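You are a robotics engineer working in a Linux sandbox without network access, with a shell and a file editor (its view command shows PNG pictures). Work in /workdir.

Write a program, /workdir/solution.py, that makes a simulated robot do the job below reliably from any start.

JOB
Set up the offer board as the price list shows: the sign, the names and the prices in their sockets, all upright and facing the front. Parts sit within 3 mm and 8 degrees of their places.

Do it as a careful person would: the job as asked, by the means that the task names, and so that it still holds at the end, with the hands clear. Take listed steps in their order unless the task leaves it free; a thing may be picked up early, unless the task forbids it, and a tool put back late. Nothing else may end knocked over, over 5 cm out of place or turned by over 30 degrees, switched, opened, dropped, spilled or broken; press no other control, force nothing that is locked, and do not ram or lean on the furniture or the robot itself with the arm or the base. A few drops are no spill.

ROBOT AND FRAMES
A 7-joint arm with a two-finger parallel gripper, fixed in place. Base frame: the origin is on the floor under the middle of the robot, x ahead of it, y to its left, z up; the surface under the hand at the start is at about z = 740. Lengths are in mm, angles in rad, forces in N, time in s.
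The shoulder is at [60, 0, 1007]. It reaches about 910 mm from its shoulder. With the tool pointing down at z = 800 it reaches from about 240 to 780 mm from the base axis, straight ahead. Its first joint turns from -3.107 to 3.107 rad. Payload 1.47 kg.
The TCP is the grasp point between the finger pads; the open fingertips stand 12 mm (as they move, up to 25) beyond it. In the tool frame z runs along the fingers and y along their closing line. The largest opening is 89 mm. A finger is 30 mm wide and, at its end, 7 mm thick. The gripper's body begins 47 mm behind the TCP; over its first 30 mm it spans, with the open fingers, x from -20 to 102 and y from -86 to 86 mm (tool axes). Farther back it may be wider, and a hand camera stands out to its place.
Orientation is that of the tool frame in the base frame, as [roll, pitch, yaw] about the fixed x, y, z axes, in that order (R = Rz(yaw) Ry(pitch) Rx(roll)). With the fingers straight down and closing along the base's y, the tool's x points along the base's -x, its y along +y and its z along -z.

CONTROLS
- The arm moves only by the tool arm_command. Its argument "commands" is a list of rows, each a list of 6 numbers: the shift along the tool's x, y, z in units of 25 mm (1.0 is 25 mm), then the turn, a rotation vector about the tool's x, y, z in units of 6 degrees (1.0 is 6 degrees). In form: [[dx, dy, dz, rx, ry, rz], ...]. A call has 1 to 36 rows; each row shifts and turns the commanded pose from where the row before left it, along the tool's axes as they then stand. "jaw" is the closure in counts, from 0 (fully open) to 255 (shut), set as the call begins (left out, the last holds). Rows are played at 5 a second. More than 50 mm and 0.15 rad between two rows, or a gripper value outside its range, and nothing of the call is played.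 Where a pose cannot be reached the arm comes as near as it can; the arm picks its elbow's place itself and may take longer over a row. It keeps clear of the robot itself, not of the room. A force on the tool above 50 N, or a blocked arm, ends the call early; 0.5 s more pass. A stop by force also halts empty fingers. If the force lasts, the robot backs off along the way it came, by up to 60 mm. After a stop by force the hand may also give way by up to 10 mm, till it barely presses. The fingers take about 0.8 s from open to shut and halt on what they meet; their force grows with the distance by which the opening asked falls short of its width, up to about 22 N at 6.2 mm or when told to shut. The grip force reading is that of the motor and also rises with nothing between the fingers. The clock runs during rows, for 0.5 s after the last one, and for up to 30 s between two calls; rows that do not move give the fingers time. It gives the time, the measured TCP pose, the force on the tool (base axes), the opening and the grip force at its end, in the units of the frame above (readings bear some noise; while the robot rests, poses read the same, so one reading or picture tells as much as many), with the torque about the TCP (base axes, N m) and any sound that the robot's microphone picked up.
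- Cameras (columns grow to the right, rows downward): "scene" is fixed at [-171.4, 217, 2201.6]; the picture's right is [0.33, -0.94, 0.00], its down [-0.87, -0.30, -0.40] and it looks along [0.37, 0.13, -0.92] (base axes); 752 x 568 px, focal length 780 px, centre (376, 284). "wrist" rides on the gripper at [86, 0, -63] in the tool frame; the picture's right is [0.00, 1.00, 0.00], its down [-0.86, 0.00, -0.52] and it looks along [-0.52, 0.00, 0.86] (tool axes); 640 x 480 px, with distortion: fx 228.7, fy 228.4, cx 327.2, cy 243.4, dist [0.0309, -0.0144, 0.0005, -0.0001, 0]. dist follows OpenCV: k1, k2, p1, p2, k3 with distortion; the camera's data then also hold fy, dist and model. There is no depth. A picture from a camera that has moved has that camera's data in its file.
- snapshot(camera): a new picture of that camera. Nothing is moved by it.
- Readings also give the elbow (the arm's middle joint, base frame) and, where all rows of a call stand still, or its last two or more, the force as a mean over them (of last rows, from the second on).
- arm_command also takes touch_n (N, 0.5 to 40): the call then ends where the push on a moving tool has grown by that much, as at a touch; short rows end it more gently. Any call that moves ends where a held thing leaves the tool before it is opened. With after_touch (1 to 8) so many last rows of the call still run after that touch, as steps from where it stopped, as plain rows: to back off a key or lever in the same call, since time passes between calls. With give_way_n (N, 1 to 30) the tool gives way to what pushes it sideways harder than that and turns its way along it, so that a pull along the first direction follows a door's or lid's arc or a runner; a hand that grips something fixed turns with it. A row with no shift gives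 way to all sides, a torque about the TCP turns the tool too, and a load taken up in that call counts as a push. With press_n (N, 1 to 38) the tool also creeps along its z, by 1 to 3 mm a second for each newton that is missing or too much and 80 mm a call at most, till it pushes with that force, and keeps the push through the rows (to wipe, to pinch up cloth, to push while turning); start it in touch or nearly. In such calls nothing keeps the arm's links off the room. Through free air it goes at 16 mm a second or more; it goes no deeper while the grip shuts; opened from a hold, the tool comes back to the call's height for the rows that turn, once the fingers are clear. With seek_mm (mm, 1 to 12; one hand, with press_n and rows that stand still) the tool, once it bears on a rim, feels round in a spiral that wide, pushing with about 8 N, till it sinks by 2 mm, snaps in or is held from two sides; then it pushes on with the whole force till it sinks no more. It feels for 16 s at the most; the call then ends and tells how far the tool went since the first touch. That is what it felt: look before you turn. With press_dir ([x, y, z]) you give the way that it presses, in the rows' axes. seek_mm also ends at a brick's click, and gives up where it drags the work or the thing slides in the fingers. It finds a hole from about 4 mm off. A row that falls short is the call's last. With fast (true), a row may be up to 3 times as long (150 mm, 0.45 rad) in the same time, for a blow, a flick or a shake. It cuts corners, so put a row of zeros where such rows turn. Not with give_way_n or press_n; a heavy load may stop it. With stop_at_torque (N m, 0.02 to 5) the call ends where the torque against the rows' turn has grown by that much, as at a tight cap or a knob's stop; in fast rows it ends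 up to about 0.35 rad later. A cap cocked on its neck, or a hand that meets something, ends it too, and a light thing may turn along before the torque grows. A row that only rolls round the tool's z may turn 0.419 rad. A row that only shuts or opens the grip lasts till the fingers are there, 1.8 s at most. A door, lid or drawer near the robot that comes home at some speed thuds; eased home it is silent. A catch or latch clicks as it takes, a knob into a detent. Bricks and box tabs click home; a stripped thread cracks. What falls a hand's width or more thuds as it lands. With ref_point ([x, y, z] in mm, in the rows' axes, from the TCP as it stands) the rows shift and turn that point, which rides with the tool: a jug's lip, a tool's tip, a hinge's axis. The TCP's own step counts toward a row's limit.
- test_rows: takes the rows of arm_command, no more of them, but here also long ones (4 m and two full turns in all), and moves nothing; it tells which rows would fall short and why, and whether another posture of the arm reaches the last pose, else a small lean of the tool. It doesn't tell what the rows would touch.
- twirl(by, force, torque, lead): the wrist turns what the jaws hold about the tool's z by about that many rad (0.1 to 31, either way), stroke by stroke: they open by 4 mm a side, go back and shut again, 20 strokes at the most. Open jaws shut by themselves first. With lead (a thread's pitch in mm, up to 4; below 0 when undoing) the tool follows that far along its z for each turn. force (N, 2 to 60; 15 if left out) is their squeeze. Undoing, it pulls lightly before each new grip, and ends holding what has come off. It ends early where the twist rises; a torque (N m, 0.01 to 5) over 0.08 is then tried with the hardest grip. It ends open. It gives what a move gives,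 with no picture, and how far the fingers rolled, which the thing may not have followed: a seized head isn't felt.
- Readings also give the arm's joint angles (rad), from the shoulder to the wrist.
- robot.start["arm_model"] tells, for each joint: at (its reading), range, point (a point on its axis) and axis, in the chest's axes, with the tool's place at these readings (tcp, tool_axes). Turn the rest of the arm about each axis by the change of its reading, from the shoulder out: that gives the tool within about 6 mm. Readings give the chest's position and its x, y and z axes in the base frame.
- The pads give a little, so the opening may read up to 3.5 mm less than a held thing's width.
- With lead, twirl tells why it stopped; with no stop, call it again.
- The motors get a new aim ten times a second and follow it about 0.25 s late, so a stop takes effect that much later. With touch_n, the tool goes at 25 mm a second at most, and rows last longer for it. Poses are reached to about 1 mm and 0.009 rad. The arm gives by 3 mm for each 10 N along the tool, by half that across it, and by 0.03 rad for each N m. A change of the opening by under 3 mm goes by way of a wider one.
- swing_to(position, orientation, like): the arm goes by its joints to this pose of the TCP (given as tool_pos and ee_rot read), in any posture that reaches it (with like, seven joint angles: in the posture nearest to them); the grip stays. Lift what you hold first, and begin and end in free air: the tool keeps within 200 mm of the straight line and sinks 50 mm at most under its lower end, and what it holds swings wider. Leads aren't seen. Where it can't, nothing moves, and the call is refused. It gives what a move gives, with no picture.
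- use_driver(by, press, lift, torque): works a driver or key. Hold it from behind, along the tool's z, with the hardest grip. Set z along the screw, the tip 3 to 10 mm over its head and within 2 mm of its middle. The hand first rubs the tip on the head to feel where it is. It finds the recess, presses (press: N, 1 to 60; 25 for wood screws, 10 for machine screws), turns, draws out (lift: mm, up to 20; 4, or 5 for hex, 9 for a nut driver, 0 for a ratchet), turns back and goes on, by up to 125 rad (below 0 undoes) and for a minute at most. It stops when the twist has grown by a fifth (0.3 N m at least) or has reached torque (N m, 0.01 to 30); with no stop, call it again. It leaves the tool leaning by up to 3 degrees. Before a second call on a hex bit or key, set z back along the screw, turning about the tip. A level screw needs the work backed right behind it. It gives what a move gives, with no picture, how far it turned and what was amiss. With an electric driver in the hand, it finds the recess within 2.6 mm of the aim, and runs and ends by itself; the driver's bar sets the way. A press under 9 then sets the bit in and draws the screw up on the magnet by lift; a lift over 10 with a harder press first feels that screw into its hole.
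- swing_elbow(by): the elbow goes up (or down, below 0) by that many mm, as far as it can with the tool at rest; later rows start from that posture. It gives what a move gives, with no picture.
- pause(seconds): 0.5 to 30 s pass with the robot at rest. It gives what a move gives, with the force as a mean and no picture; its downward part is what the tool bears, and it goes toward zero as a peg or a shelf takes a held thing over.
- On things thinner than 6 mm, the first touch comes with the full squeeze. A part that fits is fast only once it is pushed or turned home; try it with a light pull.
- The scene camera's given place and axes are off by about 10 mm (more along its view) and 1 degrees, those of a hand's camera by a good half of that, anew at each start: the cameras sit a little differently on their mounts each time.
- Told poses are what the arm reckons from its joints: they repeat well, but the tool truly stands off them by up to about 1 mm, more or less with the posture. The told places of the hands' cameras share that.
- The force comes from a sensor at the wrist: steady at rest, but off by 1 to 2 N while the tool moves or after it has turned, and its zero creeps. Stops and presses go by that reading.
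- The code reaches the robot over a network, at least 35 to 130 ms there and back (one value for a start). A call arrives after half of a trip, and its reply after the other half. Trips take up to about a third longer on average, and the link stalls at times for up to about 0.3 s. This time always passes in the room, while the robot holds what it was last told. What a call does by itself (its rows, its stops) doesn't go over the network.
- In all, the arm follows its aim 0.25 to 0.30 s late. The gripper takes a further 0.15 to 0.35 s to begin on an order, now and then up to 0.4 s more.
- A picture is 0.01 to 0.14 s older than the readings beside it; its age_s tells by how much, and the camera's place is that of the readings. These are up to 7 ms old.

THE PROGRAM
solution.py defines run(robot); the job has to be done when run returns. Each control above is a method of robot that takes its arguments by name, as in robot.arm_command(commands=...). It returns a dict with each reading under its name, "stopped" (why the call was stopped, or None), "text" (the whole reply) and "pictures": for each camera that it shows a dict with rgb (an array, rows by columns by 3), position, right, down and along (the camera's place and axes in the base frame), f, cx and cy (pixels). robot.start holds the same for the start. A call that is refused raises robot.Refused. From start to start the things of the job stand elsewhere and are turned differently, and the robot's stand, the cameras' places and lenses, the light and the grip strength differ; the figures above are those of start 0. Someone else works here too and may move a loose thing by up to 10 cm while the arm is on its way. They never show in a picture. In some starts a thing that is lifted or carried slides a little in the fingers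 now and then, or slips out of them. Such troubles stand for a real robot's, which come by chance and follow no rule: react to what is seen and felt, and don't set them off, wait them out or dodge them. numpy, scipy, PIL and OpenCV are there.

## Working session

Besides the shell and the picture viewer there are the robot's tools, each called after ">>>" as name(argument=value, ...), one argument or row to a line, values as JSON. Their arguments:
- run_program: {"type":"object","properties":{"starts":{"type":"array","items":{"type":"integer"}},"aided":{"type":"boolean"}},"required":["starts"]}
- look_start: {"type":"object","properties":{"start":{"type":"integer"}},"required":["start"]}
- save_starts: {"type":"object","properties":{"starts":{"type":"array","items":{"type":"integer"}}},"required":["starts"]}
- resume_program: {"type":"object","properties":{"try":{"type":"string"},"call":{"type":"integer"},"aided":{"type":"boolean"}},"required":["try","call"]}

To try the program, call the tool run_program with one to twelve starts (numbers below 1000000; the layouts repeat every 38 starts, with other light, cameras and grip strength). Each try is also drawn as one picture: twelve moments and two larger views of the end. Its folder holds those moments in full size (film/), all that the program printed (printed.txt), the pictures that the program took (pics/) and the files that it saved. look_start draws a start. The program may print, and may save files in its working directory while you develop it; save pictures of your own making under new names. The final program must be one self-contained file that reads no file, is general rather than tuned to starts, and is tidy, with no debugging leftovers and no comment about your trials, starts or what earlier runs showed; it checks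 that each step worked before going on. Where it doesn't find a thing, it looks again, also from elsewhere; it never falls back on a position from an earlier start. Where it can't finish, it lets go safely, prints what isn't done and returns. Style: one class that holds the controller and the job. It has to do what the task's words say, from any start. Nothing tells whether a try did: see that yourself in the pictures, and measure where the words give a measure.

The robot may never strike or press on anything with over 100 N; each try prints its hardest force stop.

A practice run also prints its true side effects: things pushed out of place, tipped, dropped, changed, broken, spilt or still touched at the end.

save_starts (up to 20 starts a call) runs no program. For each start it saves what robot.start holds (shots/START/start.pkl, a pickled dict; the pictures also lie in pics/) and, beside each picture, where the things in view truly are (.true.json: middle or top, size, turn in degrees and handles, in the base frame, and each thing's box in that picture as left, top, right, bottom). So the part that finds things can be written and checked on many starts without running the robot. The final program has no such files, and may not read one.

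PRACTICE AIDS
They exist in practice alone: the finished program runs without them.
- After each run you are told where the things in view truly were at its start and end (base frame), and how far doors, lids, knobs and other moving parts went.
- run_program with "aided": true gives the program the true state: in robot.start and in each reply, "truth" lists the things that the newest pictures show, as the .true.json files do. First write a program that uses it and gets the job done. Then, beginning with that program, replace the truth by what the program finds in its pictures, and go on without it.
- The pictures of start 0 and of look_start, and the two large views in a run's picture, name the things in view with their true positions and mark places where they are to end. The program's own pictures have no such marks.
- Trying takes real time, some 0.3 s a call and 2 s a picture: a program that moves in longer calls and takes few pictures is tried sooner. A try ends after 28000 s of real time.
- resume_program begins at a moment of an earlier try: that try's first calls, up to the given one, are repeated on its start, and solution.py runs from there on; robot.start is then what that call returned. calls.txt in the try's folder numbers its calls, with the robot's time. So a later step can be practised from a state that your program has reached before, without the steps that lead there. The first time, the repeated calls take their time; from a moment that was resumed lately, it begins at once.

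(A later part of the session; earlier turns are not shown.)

```bash
cd /workdir && ls && wc -l src/*.py
```

```text
ba0.py
build.py
chk.py
cl.py
dev.py
e_.py
ed.py
exp1.py
exp2.py
exp3.py
geo.py
job.py
kin.py
lg.sh
mkcache.py
mkglyph.py
mosaic.py
off.py
pics
pv.py
runs
shots
solution.py
src
start0
sv.py
t1.py
t10.py
t10b.py
t11.py
t12.py
t13.py
t14.py
t2.py
t20.py
t21.py
t22.py
t23.py
t24.py
t25.py
t26.py
t27.py
t28.py
t29.py
t3.py
t30.py
t31.py
t32.py
t33.py
t34.py
t35.py
t36.py
t37.py
t38.py
t39.py
t4.py
t40.py
t41.py
t42.py
t43.py
t44.py
t45.py
t46.py
t47.py
t48.py
t5.py
t5b.py
t6.py
t7.py
t8.py
t9.py
t9b.py
tmp
truths.py
ver.py
    62 src/00_head.py
    28 src/02_glyphs.py
   146 src/10_geo.py
   185 src/20_img.py
    66 src/22_board.py
   169 src/24_parts.py
    88 src/26_furn.py
    39 src/30_grips.py
  1168 src/40_job.py
  1951 total
```

```bash
cd /workdir && sed -n 1,420p src/40_job.py
```

```text
# ---------------------------------------------------------------- the controller and the job

class OfferBoardJob:
    def __init__(self, robot):
        self.robot = robot
        self.reading = robot.start
        self.opening = OPEN
        self.held = None
        self.mount, self.calibrated, self.wood = np.eye(4), False, None
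        self.table_z = TABLE_Z
        self.board = self.stand = self.basket = None
        self.trays, self.parts, self.views = [], [], []
        self.strays, self.misses, self.last_seen = [], [], {}
        self.wanted = [None] * len(SOCKETS)

    # ------------------------------------------------------------ the arm

    @property
    def tool(self):
        return pose(self.reading["tool_pos"], Rotation.from_euler("xyz", self.reading["ee_rot"]).as_matrix())

    def forward(self, angles):
        """For rows of joint angles: the tool's pose, and a point on each joint's axis with that axis."""
        model, chest = self.robot.start["arm_model"], np.array(self.robot.start["chest position"])
        axes, shift, points, ways = np.tile(np.eye(3), (len(angles), 1, 1)), 0, [], []
        for point, way, change in zip(model["point"] + chest, unit(np.array(model["axis"])), (angles - model["at"]).T):
            points.append(axes @ point + shift)
            ways.append(axes @ way)
            axes = Rotation.from_rotvec(ways[-1] * change[:, None]).as_matrix() @ axes
            shift = points[-1] - axes @ point
        tool_axes_at_start = Rotation.from_matrix(np.array(model["tool_axes"]).T).as_matrix()
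        return pose(axes @ (model["tcp"] + chest) + shift, axes @ tool_axes_at_start), np.stack(points, 1), np.stack(ways, 1)

    def inverse(self, tools):
        """Joint angles with the elbow up for poses of the tool, and whether they reach those with room to spare."""
        azimuth = np.radians(heading(tools[:, :3, 3] - 200 * tools[:, :3, 2] - SHOULDER))
        angles, free = np.tile([0, 0.3, 0, 1.7, 0, 1.1, 0], (len(tools), 1)), [0, 1, 3, 4, 5, 6]
        angles[:, 0], angles[:, 6] = azimuth, azimuth - np.radians(heading(tools[:, :3, 1]) + 90)
        for _ in range(25):
            reached, points, ways = self.forward(angles)
            error = np.c_[(tools - reached)[:, :3, 3] / 300,
                          Rotation.from_matrix(tools[:, :3, :3] @ np.swapaxes(reached[:, :3, :3], 1, 2)).as_rotvec()]
            if abs(error).max() < 1e-3:
                break
            slopes = np.concatenate([np.cross(ways, reached[:, None, :3, 3] - points) / 300, ways], 2)[:, free]
            step = np.linalg.solve(slopes @ np.swapaxes(slopes, 1, 2) + 1e-3 * np.eye(6), slopes @ error[..., None])[..., 0]
            angles[:, free] += step / np.maximum(1, abs(step).max(1) / 0.4)[:, None]
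        angles[:, 6] = (angles[:, 6] + np.pi) % (2 * np.pi) - np.pi
        low, high = np.array(self.robot.start["arm_model"]["range"]).T
        within = ((angles > low + 0.1) & (angles < high - 0.1)).all(1) & (angles[:, 3] > STRETCHED) & (angles[:, 3] < FOLDED)
        clear = np.linalg.norm(np.stack([points[:, 5], tools[:, :3, 3]])[..., :2] - MAST, axis=2).min(0) > 190
        return angles, within & clear & (abs(error).max(1) < 3e-3)

    def reachable(self, tools, obstacles):
        """Which poses the arm reaches with its forearm and wrist clear of the obstacles, and the joint angles."""
        angles, good = self.inverse(tools)
        points = self.forward(angles)[1]
        limb = np.stack([(points[:, 3] + points[:, 5]) / 2, points[:, 5], points[:, 6]], 1)
        for frame, half in obstacles:
            good &= box_distance(limb, frame, half).min(1) > 65
        return good, angles

    def carried(self, opening=None):
        """The hand and what it holds, as boxes in the tool's frame. A part may slide down by half its height."""
        if self.held is not None:
            half = HALF[self.held.kind]
            return hand_boxes(self.held.width) + [(shifted(self.held.in_hand, slide * Z), half) for slide in (0, half[2])]
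        return hand_boxes(self.opening if opening is None else opening)

    def rows_through(self, waypoints, stride=40.0):
        rows, here = [], self.tool
        for goal in waypoints:
            step = step_between(here, goal)
            count = int(max(np.linalg.norm(step[:3]) / stride, np.linalg.norm(step[3:]) / 0.14)) + 1
            poses = [nudged(here, step * k / count) for k in range(count + 1)]
            rows += [(step_between(a, b) / np.repeat((25, np.radians(6)), 3)).tolist() for a, b in zip(poses, poses[1:])]
            here = goal
        return rows

    def play(self, rows, **options):
        """Plays rows and tells whether a touch ended them. Anything else that stops the arm is a mishap."""
        for first in range(0, len(rows), 36):
            self.reading = self.robot.arm_command(commands=rows[first:first + 36], **options)
            stopped = self.reading["stopped"] or ""
            if self.held is not None and (self.reading["grip_width"] < self.held.width - 6 or "left the tool" in stopped):
                self.strays.append((self.held.kind, self.tool[:3, 3]))
                self.held = None
                raise RuntimeError("the part slipped out of the fingers")
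            if stopped and "touch_n" not in options:
                raise RuntimeError(f"the arm was stopped: {stopped}")
            if stopped:
                return True
        return False

    def move(self, *waypoints, stride=40.0, **options):
        return self.play(self.rows_through(waypoints, stride), **options)

    def set_opening(self, opening):
        if abs(opening - self.opening) > 0.5:
            still = 2 + int(abs(opening - self.reading["grip_width"]) / 25)
            self.opening = opening
            self.play([[0.0] * 6] * still, jaw=int(np.clip(round((OPEN - opening) / 0.347), 0, 255)))

    def route(self, goal, angles):
        """Waypoints to a pose: up, across as low as is safe for what stands about, and down, all within easy reach."""
        start, now = self.tool, np.array(self.reading["joint angles"])
        count = int(max(abs(angles - now).max() / 0.11, apart(start, goal)[0] / 30)) + 2
        path = self.forward(np.linspace(now, angles, count))[0]
        path[:, 2, 3] = np.linspace(start[2, 3], goal[2, 3], count)
        path[0], path[-1] = start, goal
        obstacles, carried = self.obstacles() + self.airspace(), self.carried()
        for _ in range(15):
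            low = np.arange(count)
            while len(low):
                low = low[(clearance(path[low], carried, obstacles) < 15) & (path[low, 2, 3] < self.table_z + 480)]
                path[low, 2, 3] += 10
            heights = path[:, 2, 3]
            path[:, 2, 3] = np.minimum(np.maximum.accumulate(heights), np.maximum.accumulate(heights[::-1])[::-1])
            elbow = self.inverse(path)[0][:, 3]
            outward = 1.0 * (elbow > FOLDED + 0.05) - (elbow < STRETCHED + 0.15)
            if not outward.any():
                break
            path[:, :3, 3] += 12 * outward[:, None] * unit((path[:, :3, 3] - SHOULDER) * (1, 1, 0))
        heights = path[:, 2, 3].copy()
        path[:, 2, 3] = np.maximum.reduce([heights, np.r_[heights[1:], 0].clip(None, heights + 12), np.r_[0, heights[:-1]].clip(None, heights + 12)])
        return path

    def playable(self, rows):
        return "would fall short" not in self.robot.test_rows(commands=rows)

    def travel(self, goal, descend=True):
        """Goes to a pose, or stays above it at a height that is safe for the way there."""
        angles, good = self.inverse(goal[None])
        for attempt in range(3 if good[0] else 0):
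            if attempt or (self.held is None and abs(self.reading["joint angles"][2]) > TWISTED):
                self.untangle()
            path = self.route(goal, angles[0])
            end = goal if descend else path[-1]
            rows = self.rows_through([path[0], *path, path[-1], end, end])
            while rows and self.playable(rows[:36]):
                self.play(rows[:36])
                rows = rows[36:]
            if not rows:
                return
        self.misses.append(goal)
        raise RuntimeError("there is no way to a pose")

    def untangle(self):
        """Brings the arm into an easy posture, high over the table."""
        self.log("UNTANGLE", np.array(self.reading["joint angles"]))  # DEV
        rise = self.rows_through([shifted(self.tool, max(self.table_z + 280 - self.tool[2, 3], 0) * Z)])
        if self.playable(rise):
            self.play(rise)
        for azimuth in np.clip(heading(self.tool[:3, 3] - SHOULDER) + np.array([0, -35, 35]), -45, 65):
            for radius, tilt in ((430, 0), (540, 30), (330, 0)):
                with contextlib.suppress(self.robot.Refused):
                    return self.swing(pose(polar(radius, azimuth, self.table_z + 420), tool_axes(azimuth, tilt)))

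    def missed(self, tools):
        """How often each pose of the tool has been tried in vain since a part was last taken."""
        return sum((differences(tools, miss) < 15 for miss in self.misses), np.zeros(len(tools)))

    def swing(self, goal):
        low, high = np.array(self.robot.start["arm_model"]["range"]).T
        self.reading = self.robot.swing_to(position=goal[:3, 3].tolist(),
                                           orientation=Rotation.from_matrix(goal[:3, :3]).as_euler("xyz").tolist(),
                                           like=np.clip(self.inverse(goal[None])[0][0], low, high).tolist())
        if self.reading["stopped"]:
            raise RuntimeError(f"the arm was stopped: {self.reading['stopped']}")

    # ------------------------------------------------------------ what stands on the table

    def furniture(self):
        """The board, the price list and the basket, as boxes."""
        boxes = [] if self.board is None else board_boxes(self.board)
        if self.stand is not None:
            boxes += [box(self.stand @ SHEET, (-SHEET_HALF_WIDTH - 3, -3, -12), (SHEET_HALF_WIDTH + 3, SHEET_HEIGHT + 3, 3)),
                      box(self.stand, (-SHEET_HALF_WIDTH, 60, 0), (SHEET_HALF_WIDTH, 190, 100))]
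        if self.basket is not None:
            x, y, z = BASKET
            boxes += [box(self.basket, (-x - 2, -y - 2, 0), (x + 2, y + 2, z + 3)),
                      box(self.basket, (25 - x, 25 - y, 0), (x - 25, y - 25, z + 55))]
        return boxes

    def part_boxes(self, but=None):
        return [(part.pose, HALF[part.kind]) for part in self.parts if part is not but]

    def obstacles(self, but=None):
        boxes = [box(pose(self.table_z * Z), (-1500, -1500, -50), (1500, 1500, 0))] + self.furniture() + self.part_boxes(but)
        boxes += [] if self.board is None else peg_boxes(self.board)
        for tray in self.trays:
            x, y = tray.half
            boxes.append(box(tray.pose, (-x, -y, 0), (x, y, TRAY_FLOOR)))
            for side in (-1, 1):
                boxes += [box(tray.pose, (side * x, -y, 0), (side * (x - 5), y, TRAY_RIM)),
                          box(tray.pose, (-x, side * y, 0), (x, side * (y - 5), TRAY_RIM))]
        return boxes

    def raised(self, but=None):
        """The obstacles that stand up from the table and from the floors of the trays."""
        return [(frame, half) for frame, half in self.obstacles(but)[1:] if half[2] > TRAY_FLOOR / 2]

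    def airspace(self):
        """Room that a travelling hand keeps out of, as things may have been moved since they were seen."""
        boxes = [box(pose(self.table_z * Z), (-1500, -1500, 0), (1500, 1500, 48))]
        if self.board is not None:
            boxes.append(box(self.board, (-BOARD_HALF_WIDTH - 50, -120, 0), (BOARD_HALF_WIDTH + 50, 150, STEPS[3][2])))
        return boxes

    def ground(self, point):
        """The height of the table or the tray at a place."""
        inside = any((abs(apply(np.linalg.inv(tray.pose), point)[:2]) < tray.half).all() for tray in self.trays)
        return self.table_z + TRAY_FLOOR * inside

    def socket_pose(self, socket, board=None):
        kind, x, y, top, depth = SOCKETS[socket]
        return (self.board if board is None else board) @ pose((x, y, top - depth + HALF[kind][2]))

    def seated(self, socket):
        return next((part for part in self.parts if part.socket == socket), None)

    # ------------------------------------------------------------ seeing

    def snapshot(self):
        view = make_view(self.robot.snapshot(camera="wrist")["pictures"]["wrist"], self.tool, self.reading["grip_width"])
        self.keep_state()  # DEV
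        self.aim_view(view)
        return view

    def aim_view(self, view):
        """Gives the view the camera's calibrated pose and masks the hand."""
        view.pose = view.told @ self.mount
        hand = hand_boxes(view.opening, view.tool)[:10] + [box(view.tool, (-26, -51, -53), (28, 51, -47))]
        view.valid = view.framed & ~cover(view, hand, 1.5 if self.calibrated else 8)

    def look(self, kinds=("sign", "name", "digit")):
        """Takes a picture and brings the board and the parts up to date with it."""
        view = self.snapshot()
        view.maps = colours(view, wood_tint(view, self.wood))
        view.board = self.track_board(view)
        for kind in kinds:
            self.track_parts(view, kind)
        return view

    def hiders(self, view, but=None):
        held = [] if self.held is None else [(view.tool @ self.held.in_hand, HALF[self.held.kind] + 3)]
        return self.part_boxes(but) + held

    def vantage(self, point, way, distance):
        """A pose from which the camera sees a point from a given side, or None."""
        azimuth = heading(point - SHOULDER)
        axes = np.array([tool_axes(azimuth + yaw, tilt) for yaw in range(-150, 151, 30) for tilt in (-15, 0, 15, 30, 45, 60)])
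        tools = pose(point + distance * unit(way) - axes @ CAMERA, axes)
        sight = -unit(way) @ axes
        inward, aside = np.degrees(np.arctan2(-sight[:, 0], sight[:, 2])), np.degrees(np.arcsin(sight[:, 1]))
        obstacles = self.obstacles() + self.airspace()
        good, angles = self.reachable(tools, obstacles)
        good &= (inward > -2) & (inward < 32) & (abs(aside) < 36) & (clearance(tools, self.carried(OPEN), obstacles) > 15)
        cost = abs(angles - self.reading["joint angles"]).sum(1) + abs(angles[:, 6]) / 2 + np.hypot(inward - 20, aside) / 20
        cost += 5 * self.missed(tools)
        return tools[np.where(good, cost, np.inf).argmin()] if good.any() else None

    def look_at(self, point, way, distance, **options):
        """Looks at a point from a given side, or from higher up and nearer the robot if that cannot be done."""
        homeward = unit((SHOULDER - point) * (1, 1, 0))
        for extra, drawn in ((0, 0), (40, 0), (40, 0.3), (90, 0.3), (90, 0.7), (160, 0.7), (220, 1.5)):
            tool = self.vantage(point, unit(way) + drawn * (homeward + Z), distance + extra)
            if tool is not None:
                self.travel(tool)
                return self.look(**options)
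        raise RuntimeError("there is no place to look from")

    def overview(self):
        """A view of the whole board, which is searched for anew if it is not where it was."""
        for aside in (0, 0.5, -0.5):
            view = self.look_at(apply(self.board, (0, -20, 58)), self.board[:3, :3] @ (aside, -0.3, 1), 300 + 200 * abs(aside))
            if view.board is None:
                view.board = self.locate_board(view)
                self.move_board(self.board if view.board is None else view.board)
            if view.board is not None:
                return view
        raise RuntimeError("the offer board is lost from sight")

    # ------------------------------------------------------------ seeing the board

    def search_board(self, view, middle, reach, yaws):
        light = np.log(cv2.GaussianBlur(view.rgb.max(2), (0, 0), 1.0) + 4.0) - 4
        held = self.hiders(view)[len(self.parts):]
        image = np.dstack([np.ones_like(light), light, light ** 2]) * (view.valid & ~cover(view, held))[..., None]
        filled = {part.socket for part in self.parts}
        return sweep(lambda points: sample(image, project(view, points)), board_pattern(filled), board_score,
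                     (*middle[:2], self.table_z), reach, 5, yaws)

    def fit_board(self, view, start, spread, reaches):
        """Fits the board, with the parts that are seated in it, to a view."""
        hiders = self.hiders(view)[len(self.parts):] + [
            (part.pose if part.socket is None else self.socket_pose(part.socket, start), HALF[part.kind]) for part in self.parts]

        def edges_of(_, frame):
            groups = [board_edges(view, frame, hiders)] + [
                part_edges(view, self.socket_pose(part.socket, frame), part.kind, hiders + board_boxes(frame))
                for part in self.parts if part.socket is not None]
            return Record(**{key: np.concatenate([vars(group)[key] for group in groups]) for key in vars(groups[0])})

        return fit_pose(start, [view], [shade(view)], edges_of, spread, reaches)

    def locate_board(self, view, near=None):
        """The board's pose in one view, searched for widely, or None."""
        if near is None:
            _, x, y, yaw = self.search_board(view, on_level(view, (320, 170), self.table_z)[0], 380, range(0, 360, 6))
        else:
            _, x, y, yaw = self.search_board(view, near[:3, 3], 140, heading(near[:3, 0]) + np.arange(-48, 49, 4))
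        _, x, y, yaw = self.search_board(view, (x, y), 15, yaw + np.arange(-6, 6.1, 1.5))
        lean = 0.002 if self.calibrated else 0.01
        board, support, count = self.fit_board(view, level_pose(x, y, self.table_z, yaw),
                                               (10, 10, 1 if self.calibrated else 10, lean, lean, 0.1), (7, 7, 5, 4, 3, 2, 1.5))
        return board if support > 0.6 and count > 80 else None

    def track_board(self, view):
        """The board's pose as this view shows it, or None. If it has been moved, the parts in it go along."""
        if len(board_edges(view, self.board, self.hiders(view)).points) < 40:
            return None
        board, support, _ = self.fit_board(view, self.board, (3, 3, 1, 0.002, 0.002, 0.02), (5, 4, 3, 2, 1.5))
        self.log("  board", round(support, 2), _, step_between(self.board, board) * [1, 1, 1, 57, 57, 57])  # DEV
        if support < 0.6:
            board = self.locate_board(view, self.board)
            self.log("  board searched", board if board is None else step_between(self.board, board) * [1, 1, 1, 57, 57, 57])  # DEV
            if board is None:
                return None
        overhead = np.linalg.norm((view.pose - board)[:2, 3]) < 220
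        if overhead or apart(board, self.board)[0] > 8:
            self.move_board(board)
        return board

    def move_board(self, board):
        """Takes the board to be at a new pose, with the parts that are on it."""
        riders = [(part, np.linalg.inv(self.board) @ part.pose) for part in self.parts if self.over_board(part.pose[:3, 3])]
        self.board = level_pose(*board[:2, 3], self.table_z, heading(board[:3, 0]))
        for part, place in riders:
            part.pose = self.board @ place

    def over_board(self, point):
        return (abs(apply(np.linalg.inv(self.board), point)[:2]) < (BOARD_HALF_WIDTH, STEPS[3][1])).all()

    def calibrate(self, sightings):
        """Finds the camera's true place on the hand from (view, pose of the board in it). Tells whether they agree."""
        targets = []
        for view, board in sightings:
            edges = board_edges(view, board, [])
            offset, contrast, slope = match_edges(view, shade(view), edges, 1.5)
            local, seen = (apply(np.linalg.inv(frame), edges.points) for frame in (board, view.pose))
            weight = np.sqrt(edge_weights(offset, contrast, 1.5) * 100 / len(offset))
            targets.append((view.told, local, seen, slope @ view.pose[:3, :3], offset, weight))
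        start = level_pose(*sightings[-1][1][:2, 3], self.table_z, heading(sightings[-1][1][:3, 0]))

        def misfit(values):
            board, errors = nudged(start, np.r_[values[6:9], 0, 0, values[9]]), []
            for told, local, seen, slope, offset, weight in targets:
                moved = apply(np.linalg.inv(told @ nudged(self.mount, values)) @ board, local)
                errors.append((np.sum((moved * seen[:, 2:] / moved[:, 2:] - seen) * slope, 1) - offset) * weight)
            return np.r_[np.concatenate(errors), values[8] * 1.5, values[:6] / (10, 10, 10, 0.01, 0.01, 0.01)]

        fit = least_squares(misfit, np.zeros(10), x_scale="jac")
        self.log("calibrate", len(sightings), np.sqrt(np.mean(fit.fun ** 2)).round(2), fit.x[:6] * [1, 1, 1, 1e3, 1e3, 1e3])  # DEV
        if np.sqrt(np.mean(fit.fun ** 2)) > 0.35:
            return False
        self.mount, self.calibrated = nudged(self.mount, fit.x), True
        self.board = nudged(start, np.r_[fit.x[6:9], 0, 0, fit.x[9]])
        self.table_z = self.board[2, 3]
        return True

    # ------------------------------------------------------------ seeing the parts

    @staticmethod
    def share_in_sight(view, frame, kind, hiders):
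        points = apply(frame, PART_EDGES[kind][:, 0] * 0.8)
        points = points[points[:, 2] >= frame[2, 3]]
        return np.mean(in_sight(view, points) & ~screened(points, view.pose[:3, 3], hiders))

    def fit_part(self, view, kind, start, hiders):
        """Fits a resting part to a view. Gives the pose, a score of nearly 2 at best, and the support of its edges."""
        up = abs(start[2, :3])
        start = shifted(start, (self.ground(start[:3, 3]) + up @ HALF[kind] - start[2, 3]) * Z)
        frame, support, _ = fit_pose(start, [view], [view.plain], lambda _, frame: part_edges(view, frame, kind, hiders),
                                     np.r_[6 - 5.7 * up, 0.003 + 0.2 * up], (4, 3, 2, 2, 1.5))
        return levelled(frame), support + outline_scores(view, view.image, kind, frame[:3, :3], frame[None, :3, 3])[0], support

    def note(self, part, view, frame, score, hiders):
        """Adds a sighting to what is known of a part: its pose, its label and which way round it is."""
        frame = min((frame @ flip for flip in FLIPS), key=lambda other: apart(part.pose, other)[1])
        distance = np.linalg.norm((frame - view.pose)[:3, 3])
        if distance < 1.3 * part.distance or apart(part.pose, frame)[0] > 5:
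            part.pose, part.distance, part.score = frame, distance, score
        if score > 1.3:
            part.votes += read_part(view, frame, part.kind, hiders)
        votes = part.votes + 0.1 * np.array([[(part.pose @ flip)[2, 2]] for flip in FLIPS])
        flip, label = np.unravel_index(votes.argmax(), votes.shape)
        part.pose, part.votes = part.pose @ FLIPS[flip], part.votes[np.arange(4) ^ flip]
        sure = part.votes[0, label] > 0.8 and part.votes[0, label] - np.delete(part.votes, label).max() > 0.45
        part.label = LABELS[part.kind][label] if sure else None
        self.last_seen[part.label] = part.pose[:3, 3]

    def edge_fit(self, views, kind, start, spread, reaches, but=None):
        """Fits a part that may lie any way. Gives the pose, the support of its edges and their number."""
        hiders = self.furniture() + self.hiders(views[0], but)
        return fit_pose(start, views, [shade(view, PLAIN_CHANNELS[kind]) for view in views],
                        lambda view, frame: part_edges(view, frame, kind, hiders), spread, reaches)

    def shows(self, view, part):
        """How well a view bears out the pose of a part on the board or leaning; None if too little of it is in sight."""
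        frame = part.pose if part.socket is None else self.socket_pose(part.socket, view.board)
        _, support, count = self.edge_fit([view], part.kind, frame, (0.35, 0.35, 0.2, 0.002, 0.002, 0.004), (3, 2, 1.5), part)
        self.log("  shows", part.label, round(support, 2), count)  # DEV
        return support if count > 15 else None

    def forget(self, part):
        self.parts = [other for other in self.parts if other is not part]
```

```bash
cd /workdir && sed -n 420,800p src/40_job.py
```

```text
    def lose(self, part):
        """Forgets a part and marks its place to be searched."""
        self.forget(part)
        self.strays.append((part.kind, part.pose[:3, 3]))

    def track_parts(self, view, kind):
        """Refits the loose parts of a kind, forgets those that are gone, and adds those that are new."""
        view.image = cv2.GaussianBlur(np.dstack([getattr(view.maps, kind), view.maps.bright]), (0, 0), 1.0)
        view.plain = shade(view, PLAIN_CHANNELS[kind])
        furniture, doubted = self.furniture(), []
        for part in [part for part in self.parts if part.kind == kind and part.socket is None]:
            hiders = furniture + self.hiders(view, part)
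            distance = np.linalg.norm((part.pose - view.pose)[:3, 3])
            if distance > 600 or self.share_in_sight(view, part.pose, kind, hiders) < 0.8:
                continue
            if part.propped:
                if distance < 260 and (self.shows(view, part) or 1) < 0.55:
                    self.lose(part)
                else:
                    self.note(part, view, part.pose, part.score, hiders)
                continue
            frame, score, support = self.fit_part(view, kind, part.pose, hiders)
            colour = sample(view.image, project(view, apply(part.pose, PART_EDGES[kind][:, 0] * 0.7)))[:, 0].mean()
            if score > (1.55 if part.label is None else 1.3 if support < 0.85 else 1.05):
                self.note(part, view, frame, score, hiders)
            elif colour < 0.15 or distance < max(1.1 * part.distance, 240):
                doubted.append(part)
        self.parts = [part for part in self.parts if not any(part is other for other in doubted)]
        for frame, score in self.new_sightings(view, kind):
            part = next((old for old in doubted if min(sum(apart(old.pose @ flip, frame)) for flip in FLIPS) < 15), None)
            if part is None:
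                part = new_part(kind, frame)
                part.looks = max([old.looks for old in doubted if apart(old.pose, frame)[0] < 25], default=0)
            doubted = [old for old in doubted if old is not part]
            part.distance = np.inf
            self.note(part, view, frame, score, furniture + self.hiders(view))
            self.parts.append(part)
            self.log("  new", kind, part.label, self.show(part.pose), round(score, 2), round(part.distance))  # DEV
        for part in doubted:  # DEV
            self.log("  gone", kind, part.label, self.show(part.pose))  # DEV

    def new_sightings(self, view, kind):
        """Yields the pose and the score of each part that a patch of unexplained colour shows."""
        maps, level = view.maps, self.table_z + HALF[kind][2]
        seeds = {"sign": maps.red, "name": maps.white, "digit": maps.digit}[kind] > 0.5
        seeds = cv2.morphologyEx(seeds.astype(np.uint8), cv2.MORPH_CLOSE, np.ones((3, 3))) > 0
        seeds &= view.valid & ~cover(view, self.furniture(), 4) & ~cover(view, self.hiders(view), 5)
        count, patches, stats, _ = cv2.connectedComponentsWithStats(seeds.astype(np.uint8))
        for index in sorted(range(1, count), key=lambda index: -stats[index, cv2.CC_STAT_AREA])[:40]:
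            patch = (patches == index) & ~cover(view, self.hiders(view), 5)
            for _ in range(4):
                pixels = np.argwhere(patch)[:, ::-1]
                if len(pixels) < 12:
                    break
                middle = on_level(view, np.median(pixels, 0), level)[0]
                area = abs(np.linalg.det(np.diff(project(view, middle + [X, 0 * X, Y]), axis=0)))
                share = len(pixels) / area / (4 * HALF[kind][0] * HALF[kind][1])
                if not 0.3 < share < 25 or not self.on_table(view, middle, kind):
                    break
                if kind == "digit" and maps.red[patch].mean() > 0.7:
                    break
                hiders = self.furniture() + self.hiders(view)
                spread = pixels + np.r_[project(view, middle) - project(view, middle + HALF[kind][2] * Z)] * (kind == "name")
                starts = search_part(view, view.image, kind, np.r_[pixels, spread], self.ground(middle))
                frame, score, _ = max((self.fit_part(view, kind, start, hiders) for start in starts),
                                      key=lambda fit: fit[1] + 0.15 * abs(fit[0][2, 2]))
                whole = self.share_in_sight(view, frame, kind, hiders) > 0.8
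                if not whole or score < 0.9 or box_gaps(frame[None], HALF[kind][None], *map(np.array, zip(*hiders))).min() < -6:
                    break
                yield frame, score
                patch &= ~cover(view, [(frame, HALF[kind])], 5)

    def on_table(self, view, point, kind):
        """Whether a place is within reach, near enough to be seen well, and has the table or a tray round it."""
        if not 150 < np.linalg.norm((point - SHOULDER)[:2]) < 950 or np.linalg.norm(point - view.pose[:3, 3]) > 750:
            return False
        ring = np.r_[point[:2], self.table_z] + turn(Z, np.arange(0, 360, 15)) @ X * (HALF[kind][0] + 25)
        ring = ring[in_sight(view, ring) & ~screened(ring + Z, view.pose[:3, 3], self.furniture())]
        wood = sample(view.maps.wood, project(view, ring)) > 0.5
        return len(ring) > 3 and np.mean(wood | [self.ground(other) > self.table_z for other in ring]) > 0.3

    def unexplained(self, view, kind):
        """A map that is 1 where a kind's colour shows, -1 where it does not, and 0 where nothing can be told."""
        maps, known = view.maps, self.furniture()[len(STEPS):] + self.part_boxes() + peg_boxes(self.board)
        colour = 0.55 * maps.grey + 0.45 * maps.white if kind == "name" else maps.digit
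        colour = 2 * cv2.morphologyEx(colour, cv2.MORPH_CLOSE, np.ones((5, 5))) - 1
        if kind == "name":
            known += [box(self.board, (x - HALF[k][0], y - HALF[k][1], top - depth), (x + HALF[k][0], y + HALF[k][1], top - depth))
                      for k, x, y, top, depth in SOCKETS]
        return np.where(cover(view, known, 2), np.minimum(colour, 0), colour) * view.valid

    def odd_patches(self, view, kind, point):
        """Places near a point where a view shows more of a kind's colour than the known things account for."""
        seeds = cv2.morphologyEx(np.uint8(self.unexplained(view, kind) > 0.4), cv2.MORPH_OPEN, np.ones((3, 3)))
        _, _, stats, middles = cv2.connectedComponentsWithStats(seeds)
        eye, places = view.pose[:3, 3], []
        for area, pixel in zip(stats[1:, cv2.CC_STAT_AREA], middles[1:]):
            ray = np.linspace(eye, on_level(view, pixel, self.table_z)[0], 150)
            place = ray[np.argmax(np.min([box_distance(ray, *solid) for solid in self.obstacles()], 0) < 12)]
            share = area * (np.linalg.norm(place - eye) / view.lens[0, 0]) ** 2 / (4 * HALF[kind][0] * HALF[kind][1])
            if 0.2 < share < 12 and np.linalg.norm((place - point)[:2]) < 330 and np.linalg.norm((place - SHOULDER)[:2]) > 180:
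                places.append((np.linalg.norm((place - point)[:2]) - 150 * min(share, 1), place))
        return [place for _, place in sorted(places, key=lambda entry: entry[0])]

    def pinpoint(self, kind, point):
        """Looks at a place from three sides for a part that may lie any way. Gives the part or None."""
        ways = np.array([(-0.7, -0.4, 1), (0.7, -0.4, 1), (0, 0.1, 1), (0.6, 0.5, 1), (-0.6, 0.5, 1)]) @ self.board[:3, :3].T
        ways = sorted(ways, key=lambda way: screened(point[None] + 5 * Z, point + 200 * way, self.furniture())[0])
        views = [self.look_at(point, way, 190 + HALF[kind][0], kinds=()) for way in ways[:3]]
        return self.work_out(kind, point, views)

    def work_out(self, kind, point, views):
        images = [cv2.GaussianBlur(self.unexplained(view, kind), (0, 0), 1.5) for view in views]
        fits = []
        for start in search_silhouettes(kind, views, images, point):
            frame, support, count = self.edge_fit(views, kind, start, (3, 3, 3, 0.1, 0.1, 0.1), (5, 4, 3, 2, 2, 1.5))
            fits.append((support * (count > 30), silhouette_scores(frame[None], kind, views, images)[0], frame))
        support, filled, frame = max(fits, key=lambda fit: fit[0] + 0.5 * fit[1])
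        self.log("  pinpoint", kind, self.show(frame), round(support, 2), round(filled, 2))  # DEV
        sunk = clearance(frame[None], [(np.eye(4), HALF[kind])], self.obstacles())[0] < -14
        if support < 0.6 or support + filled / 2 < 0.8 or sunk:
            return None
        part, hiders = new_part(kind, frame), self.furniture() + self.part_boxes()
        rest = self.ground(frame[:3, 3]) + abs(levelled(frame)[2, :3]) @ HALF[kind]
        part.propped = abs(frame[2, 3] - rest) > 3 or apart(frame, levelled(frame))[1] > 3
        for view in views:
            self.note(part, view, frame, 2.0, hiders)
        self.parts.append(part)
        return part

    def hunt(self, kind, point):
        """Looks down on a place for a part of a kind, even if it is leaning or lies on the board."""
        self.set_opening(OPEN)
        view = self.look_at(np.r_[point[:2], self.table_z + 50 * self.over_board(point)], Z, 320)
        self.parts = [part for part in self.parts if part.kind != kind or part.score > 1.55 or part.socket is not None
                      or np.linalg.norm((part.pose[:3, 3] - point)[:2]) > 150]
        for place in self.odd_patches(view, kind, point)[:2]:
            if self.pinpoint(kind, place):
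                return

    # ------------------------------------------------------------ getting to know the table

    def survey_view(self, radius, azimuth, z, tilt):
        """Takes a picture from high up, or from where the hand is if the arm finds no way there."""
        if self.tool[2, 3] < 1140:
            self.move(shifted(self.tool, (1150 - self.tool[2, 3]) * Z))
        with contextlib.suppress(self.robot.Refused):
            self.swing(pose(polar(radius, azimuth, z), tool_axes(azimuth, tilt)))
        self.views.append(self.snapshot())
        return self.views[-1]

    def find_furniture(self):
        for view in self.views:
            self.aim_view(view)
            view.maps = colours(view, wood_tint(view, self.wood))
        middle, hiders = np.r_[self.board[:2, 3], self.table_z], board_boxes(self.board)
        self.stand, self.basket = find_list(self.views, middle, hiders), find_basket(self.views, middle, hiders)
        self.trays = [tray for tray in (find_tray(self.views, colour, middle, hiders) for colour in TRAYS) if tray]
        self.log("furniture", [f if f is None else self.show(f) for f in (self.stand, self.basket)], len(self.trays))  # DEV

    def survey(self):
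        """Finds the board and the furniture, calibrates the camera, reads the list and finds the parts."""
        sightings, self.views = [], []
        for number, (azimuth, tilt) in enumerate(((65, 28), (25, 28), (-15, 28), (-55, 35), (5, 45), (45, 45), (105, 35))):
            if number > 2 and sightings:
                break
            view = self.survey_view(440, azimuth, 1180, tilt)
            board = self.locate_board(view)
            if board is not None:
                sightings.append((view, board))
                self.board, self.wood = board, wood_tint(view)
        if not sightings:
            raise RuntimeError("the offer board was not found")
        for number, aside in enumerate((-25, 25, 65, -65)):
            self.survey_view(500, heading(self.board[:3, 3] - SHOULDER) + aside, 1200, 58)
            if number > 0:
                self.find_furniture()
                if self.stand is not None and self.basket is not None:
                    break
        self.calibrate_on_board(sightings)
        self.find_furniture()
        self.read_prices()
        for view in self.views:
            if view.tool[2, 0] < 0.75:
                for kind in ("sign", "name", "digit"):
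                    self.track_parts(view, kind)

    def calibrate_on_board(self, sightings):
        stations = ((85, 10, 215), (0, 32, 300), (-85, 5, 230), (-150, 0, 250), (-40, 25, 260), (40, 0, 280), (130, 10, 260),
                    (0, 15, 230), (-100, 15, 300), (60, 25, 320))
        for number, (yaw, tilt, height) in enumerate(stations):
            axes = tool_axes(heading(self.board[:3, 3] - SHOULDER) + yaw, tilt)
            tool = pose(apply(self.board, (0, -20, 58 + height)) - axes @ CAMERA, axes)
            if not self.reachable(tool[None], self.obstacles())[0][0] or clearance(tool[None], self.carried(), self.obstacles()) < 30:
                continue
            with contextlib.suppress(RuntimeError):
                self.travel(tool)
            view = self.snapshot()
            board = self.locate_board(view, self.board)
            if board is not None:
                self.board = board
                sightings.append((view, board))
            if number >= 3 and any(self.calibrate(sightings[first:]) for first in range(len(sightings) - 3)):
                return
        raise RuntimeError("the camera could not be calibrated on the board")

    def read_prices(self):
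        """Reads the list from the views so far, and from further ones while it is not found or not clear."""
        for aside in (0, -25, 25, -45, 45, None):
            labels = [None] if self.stand is None else read_list(self.views, self.stand)
            if None not in labels:
                self.wanted = labels + list(LABELS["sign"])
                return
            if aside is None:
                raise RuntimeError("the price list could not be read")
            with contextlib.suppress(RuntimeError):
                if self.stand is None:
                    self.survey_view(560, heading(self.board[:3, 3] - SHOULDER) + aside, 1200, 50)
                else:
                    way = self.stand[:3, :3] @ turn(Z, aside) @ (0, -1, 1.2)
                    self.views.append(self.look_at(apply(self.stand @ SHEET, (0, 140, 0)), way, 350))
            self.find_furniture()

    # ------------------------------------------------------------ finding a part

    def examine(self, part):
        """Looks at a part from where its print is most likely to show."""
        top, front = part.pose[:3, 2], -part.pose[:3, 1]
        printed = front if part.kind == "sign" else top + front * 0.5 * (abs(top[2]) < 0.5 or top[2] < 0)
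        aside = printed * (1, 1, 0)
        if np.linalg.norm(aside) < 0.3:
            aside = 0.25 * unit((SHOULDER - part.pose[:3, 3]) * (1, 1, 0))
        way = Z + turn(Z, (0, 30, -30, 180, 90, -90)[part.looks % 6]) @ aside * (0.8 + 0.1 * part.looks)
        part.looks += 1
        self.set_opening(OPEN)
        self.log("examine", part.kind, self.show(part.pose), part.looks)  # DEV
        self.look_at(part.pose[:3, 3], way, 200)

    def litter(self):
        """A part that has come to lie on the board, where it may be in the way, or None."""
        while True:
            while self.strays:
                self.hunt(*self.strays.pop())
            part = next((part for part in self.parts if part.propped and not part.stuck
                         and self.over_board(part.pose[:3, 3])), None)
            if part is None or part.label is not None or part.looks >= 2:
                return part
            self.examine(part)

    def find(self, kind, label):
        """The part to move next on the way to one with the label. Unread parts are examined, and stood up if they
        lie so that they cannot be read; after that the table is searched anew."""
        places = [place for place in (self.last_seen.get(label), self.board[:3, 3]) if place is not None]
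        places += [polar(radius, azimuth, self.table_z) for radius in (420, 640) for azimuth in (0, -35, -70, 35, 65, 90)]
        index = LABELS[kind].index(label)
        while (litter := self.litter()) is None:
            loose = [part for part in self.parts if part.kind == kind and part.socket is None and not part.stuck]
            matches = [part for part in loose if part.label == label]
            unread = [part for part in loose if part.label is None and part.looks < 6]
            fallen = [part for part in loose if part.label is None and abs(part.pose[2, 2]) < 0.9 and part.score > 1.55]
            if matches:
                return min(matches, key=lambda part: np.linalg.norm((part.pose - self.board)[:2, 3]) - 300 * part.pose[2, 2])
            if fallen and not unread:
                return fallen[0]
            if not unread and not places:
                raise LookupError("it was not found where the fingers can take it")
            with contextlib.suppress(RuntimeError):
                if unread:
                    self.examine(min(unread, key=lambda part: part.looks - part.votes[:, index].max() + part.votes.max()
                                     - part.score + apart(part.pose, self.tool)[0] / 500))
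                else:
                    self.hunt(kind, places.pop(0))
        return litter

    # ------------------------------------------------------------ planning a move

    def fits(self, tools, openings, obstacles, margin=2.0):
        """Which poses the hand reaches and leaves, at the given openings, without touching anything."""
        good = np.zeros(len(tools), bool)
        for opening in np.unique(openings):
            chosen = np.flatnonzero(openings == opening)
            for way in (tools, backed(tools, 30), shifted(tools, 30 * Z), backed(tools, 70)):
                if len(chosen):
                    chosen = chosen[clearance(way[chosen], hand_boxes(opening), obstacles) > margin]
            good[chosen] = True
        for way in (tools, backed(tools, 70), shifted(tools, 70 * Z)):
            if good.any():
                good[good] = self.reachable(way[good], obstacles)[0]
        return good

    def takes(self, part, frame, costs, skew=0):
        """Yields ways to take a part at a pose, cheapest first and some at a time: grips, tool poses, openings.

        With a skew the pads close at an angle to the part: they turn it into line, or hold it by two edges.
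        """
        grips, obstacles = all_grips(part.kind), self.obstacles(part)
        order = np.argsort(costs)[:np.isfinite(costs).sum()]
        for chosen in filter(len, np.split(order, 60 * np.cumsum(1 + np.arange(24) // 3))):
            tools = frame @ grips.poses[chosen]
            pads = pose(tools[:, :3, 3] + 15 * tools[:, :3, 2])
            tools = pads @ pose(axes=turn(Z, skew)) @ np.linalg.inv(pads) @ tools
            span = grips.widths[chosen] / np.cos(np.radians(skew)) + 38 * np.tan(np.radians(abs(skew)))
            roomy = self.fits(tools, span + 18, obstacles)
            good = roomy.copy()
            good[~roomy] = self.fits(tools[~roomy], span[~roomy] + 8, obstacles)
            ranks = np.argsort(costs[chosen] + 0.4 * ~roomy)
            ranks = ranks[good[ranks]]
            if len(ranks):
                yield chosen[ranks], tools[ranks], (span + np.where(roomy, 18, 8))[ranks]

    def first_move(self, part, takes, target):
        """The first of the takes whose grip also serves to set the part down at the target, or None."""
        grips, obstacles = all_grips(part.kind), self.obstacles(part)
        for chosen, tools, openings in takes:
            good = np.flatnonzero(self.fits(target @ grips.poses[chosen], grips.widths[chosen] + 8, obstacles, 3))
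            if len(good):
                grip = chosen[good[0]]
                return Record(tool=tools[good[0]], opening=openings[good[0]], grip=grips.poses[grip], width=grips.widths[grip],
                              target=target, socket=None)
        return None

    def resting_costs(self, kind, frame):
        return grip_costs(kind, frame, frame[2, 3] - abs(frame[2, :3]) @ HALF[kind])

    def socket_costs(self, kind, socket):
        """Only a grip near its middle holds a part true enough for its socket."""
        grips = all_grips(kind)
        costs = 1.5 * grip_costs(kind, self.socket_pose(socket), self.table_z + SOCKETS[socket][3]) + (grips.widths > 20)
        return np.where(abs(grips.poses[:, 0, 3]) < HALF[kind][0] / 3 + 9, costs, np.inf)

    def free_spots(self, part, near):
        """Open places on the table or in a tray, within easy reach, the best first."""
        things = np.concatenate([apply(frame, CORNERS * half) for frame, half in self.obstacles()[1:]])
        hull = cv2.convexHull(things[:, :2].astype(np.float32))
        spots = np.concatenate([polar(radius, np.arange(-80, 110, 1500 / radius), self.table_z + 11) for radius in range(320, 621, 25)])
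        spots = spots[[cv2.pointPolygonTest(hull, (float(x), float(y)), True) > 40 for x, y, _ in spots]]
        room = [np.min([box_distance(spots, frame, half) for frame, half in boxes], 0)
                for boxes in (self.raised(part), self.furniture() + self.part_boxes(part))]
        merit = np.minimum(room[1], 110) - np.linalg.norm((spots - near)[:, :2], axis=1) / 8
        merit -= abs(np.linalg.norm((spots - SHOULDER)[:, :2], axis=1) - 460) / 5
        return spots[[index for index in np.argsort(-merit) if room[0][index] > 32]]

    def stops(self, part, axes, near):
        """Yields poses in which a part may be stood down for a new grip."""
        obstacles, used = self.raised(part), []
        for spot in self.free_spots(part, near):
            if len(used) < 8 and all(np.linalg.norm(spot - other) > 60 for other in used):
                yaws = heading(spot - SHOULDER) + np.array([0, 180, 45, -135, -45, 135, 90, -90])
                frames = pose((*spot[:2], self.ground(spot) + abs(axes[2]) @ HALF[part.kind]), turn(Z, yaws) @ axes)
                frames = frames[clearance(frames, [(np.eye(4), HALF[part.kind])], obstacles) > 15]
                used += [spot] * bool(len(frames))
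                yield from frames

    def into_socket(self, part, frame, costs, socket):
        """The move that takes a part at a pose straight into its socket, or None."""
        takes = self.takes(part, frame, costs + self.socket_costs(part.kind, socket))
        move = self.first_move(part, takes, self.socket_pose(socket))
        if move is not None:
            move.socket = socket
        return move

    def stopovers(self, part, frame, costs, axes, skew=0, most=None):
        """Yields moves that take a part at a pose and stand it down elsewhere, turned as the axes say."""
        takes = list(itertools.islice(self.takes(part, frame, costs + self.resting_costs(part.kind, pose(axes=axes)), skew), 2))
        for stop in itertools.islice(self.stops(part, axes, frame[:3, 3]), most if takes else 0):
            if sum(apart(stop, frame)) > 25 and (move := self.first_move(part, takes, stop)):
                yield move

    def leads_on(self, part, stop, socket):
        """Whether a part that is stood down so can next be set into its socket, or at least be stood upright."""
        costs = all_grips(part.kind).costs + self.resting_costs(part.kind, stop)
        if stop[2, 2] < 0.5:
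            return any(self.stopovers(part, stop, costs, UPRIGHT, most=16))
        return socket is None or self.into_socket(part, stop, costs, socket) is not None

    def plan(self, part, socket):
        """The next move for a part: into its socket, or upright, or so that it can be stood upright, or just into
        the open. With no socket it stays off the board. Gives None if the fingers cannot take it."""
        kind, tools = part.kind, part.pose @ all_grips(part.kind).poses
        costs = all_grips(kind).costs + self.resting_costs(kind, part.pose) + differences(backed(tools, 70), self.tool) / 500
```

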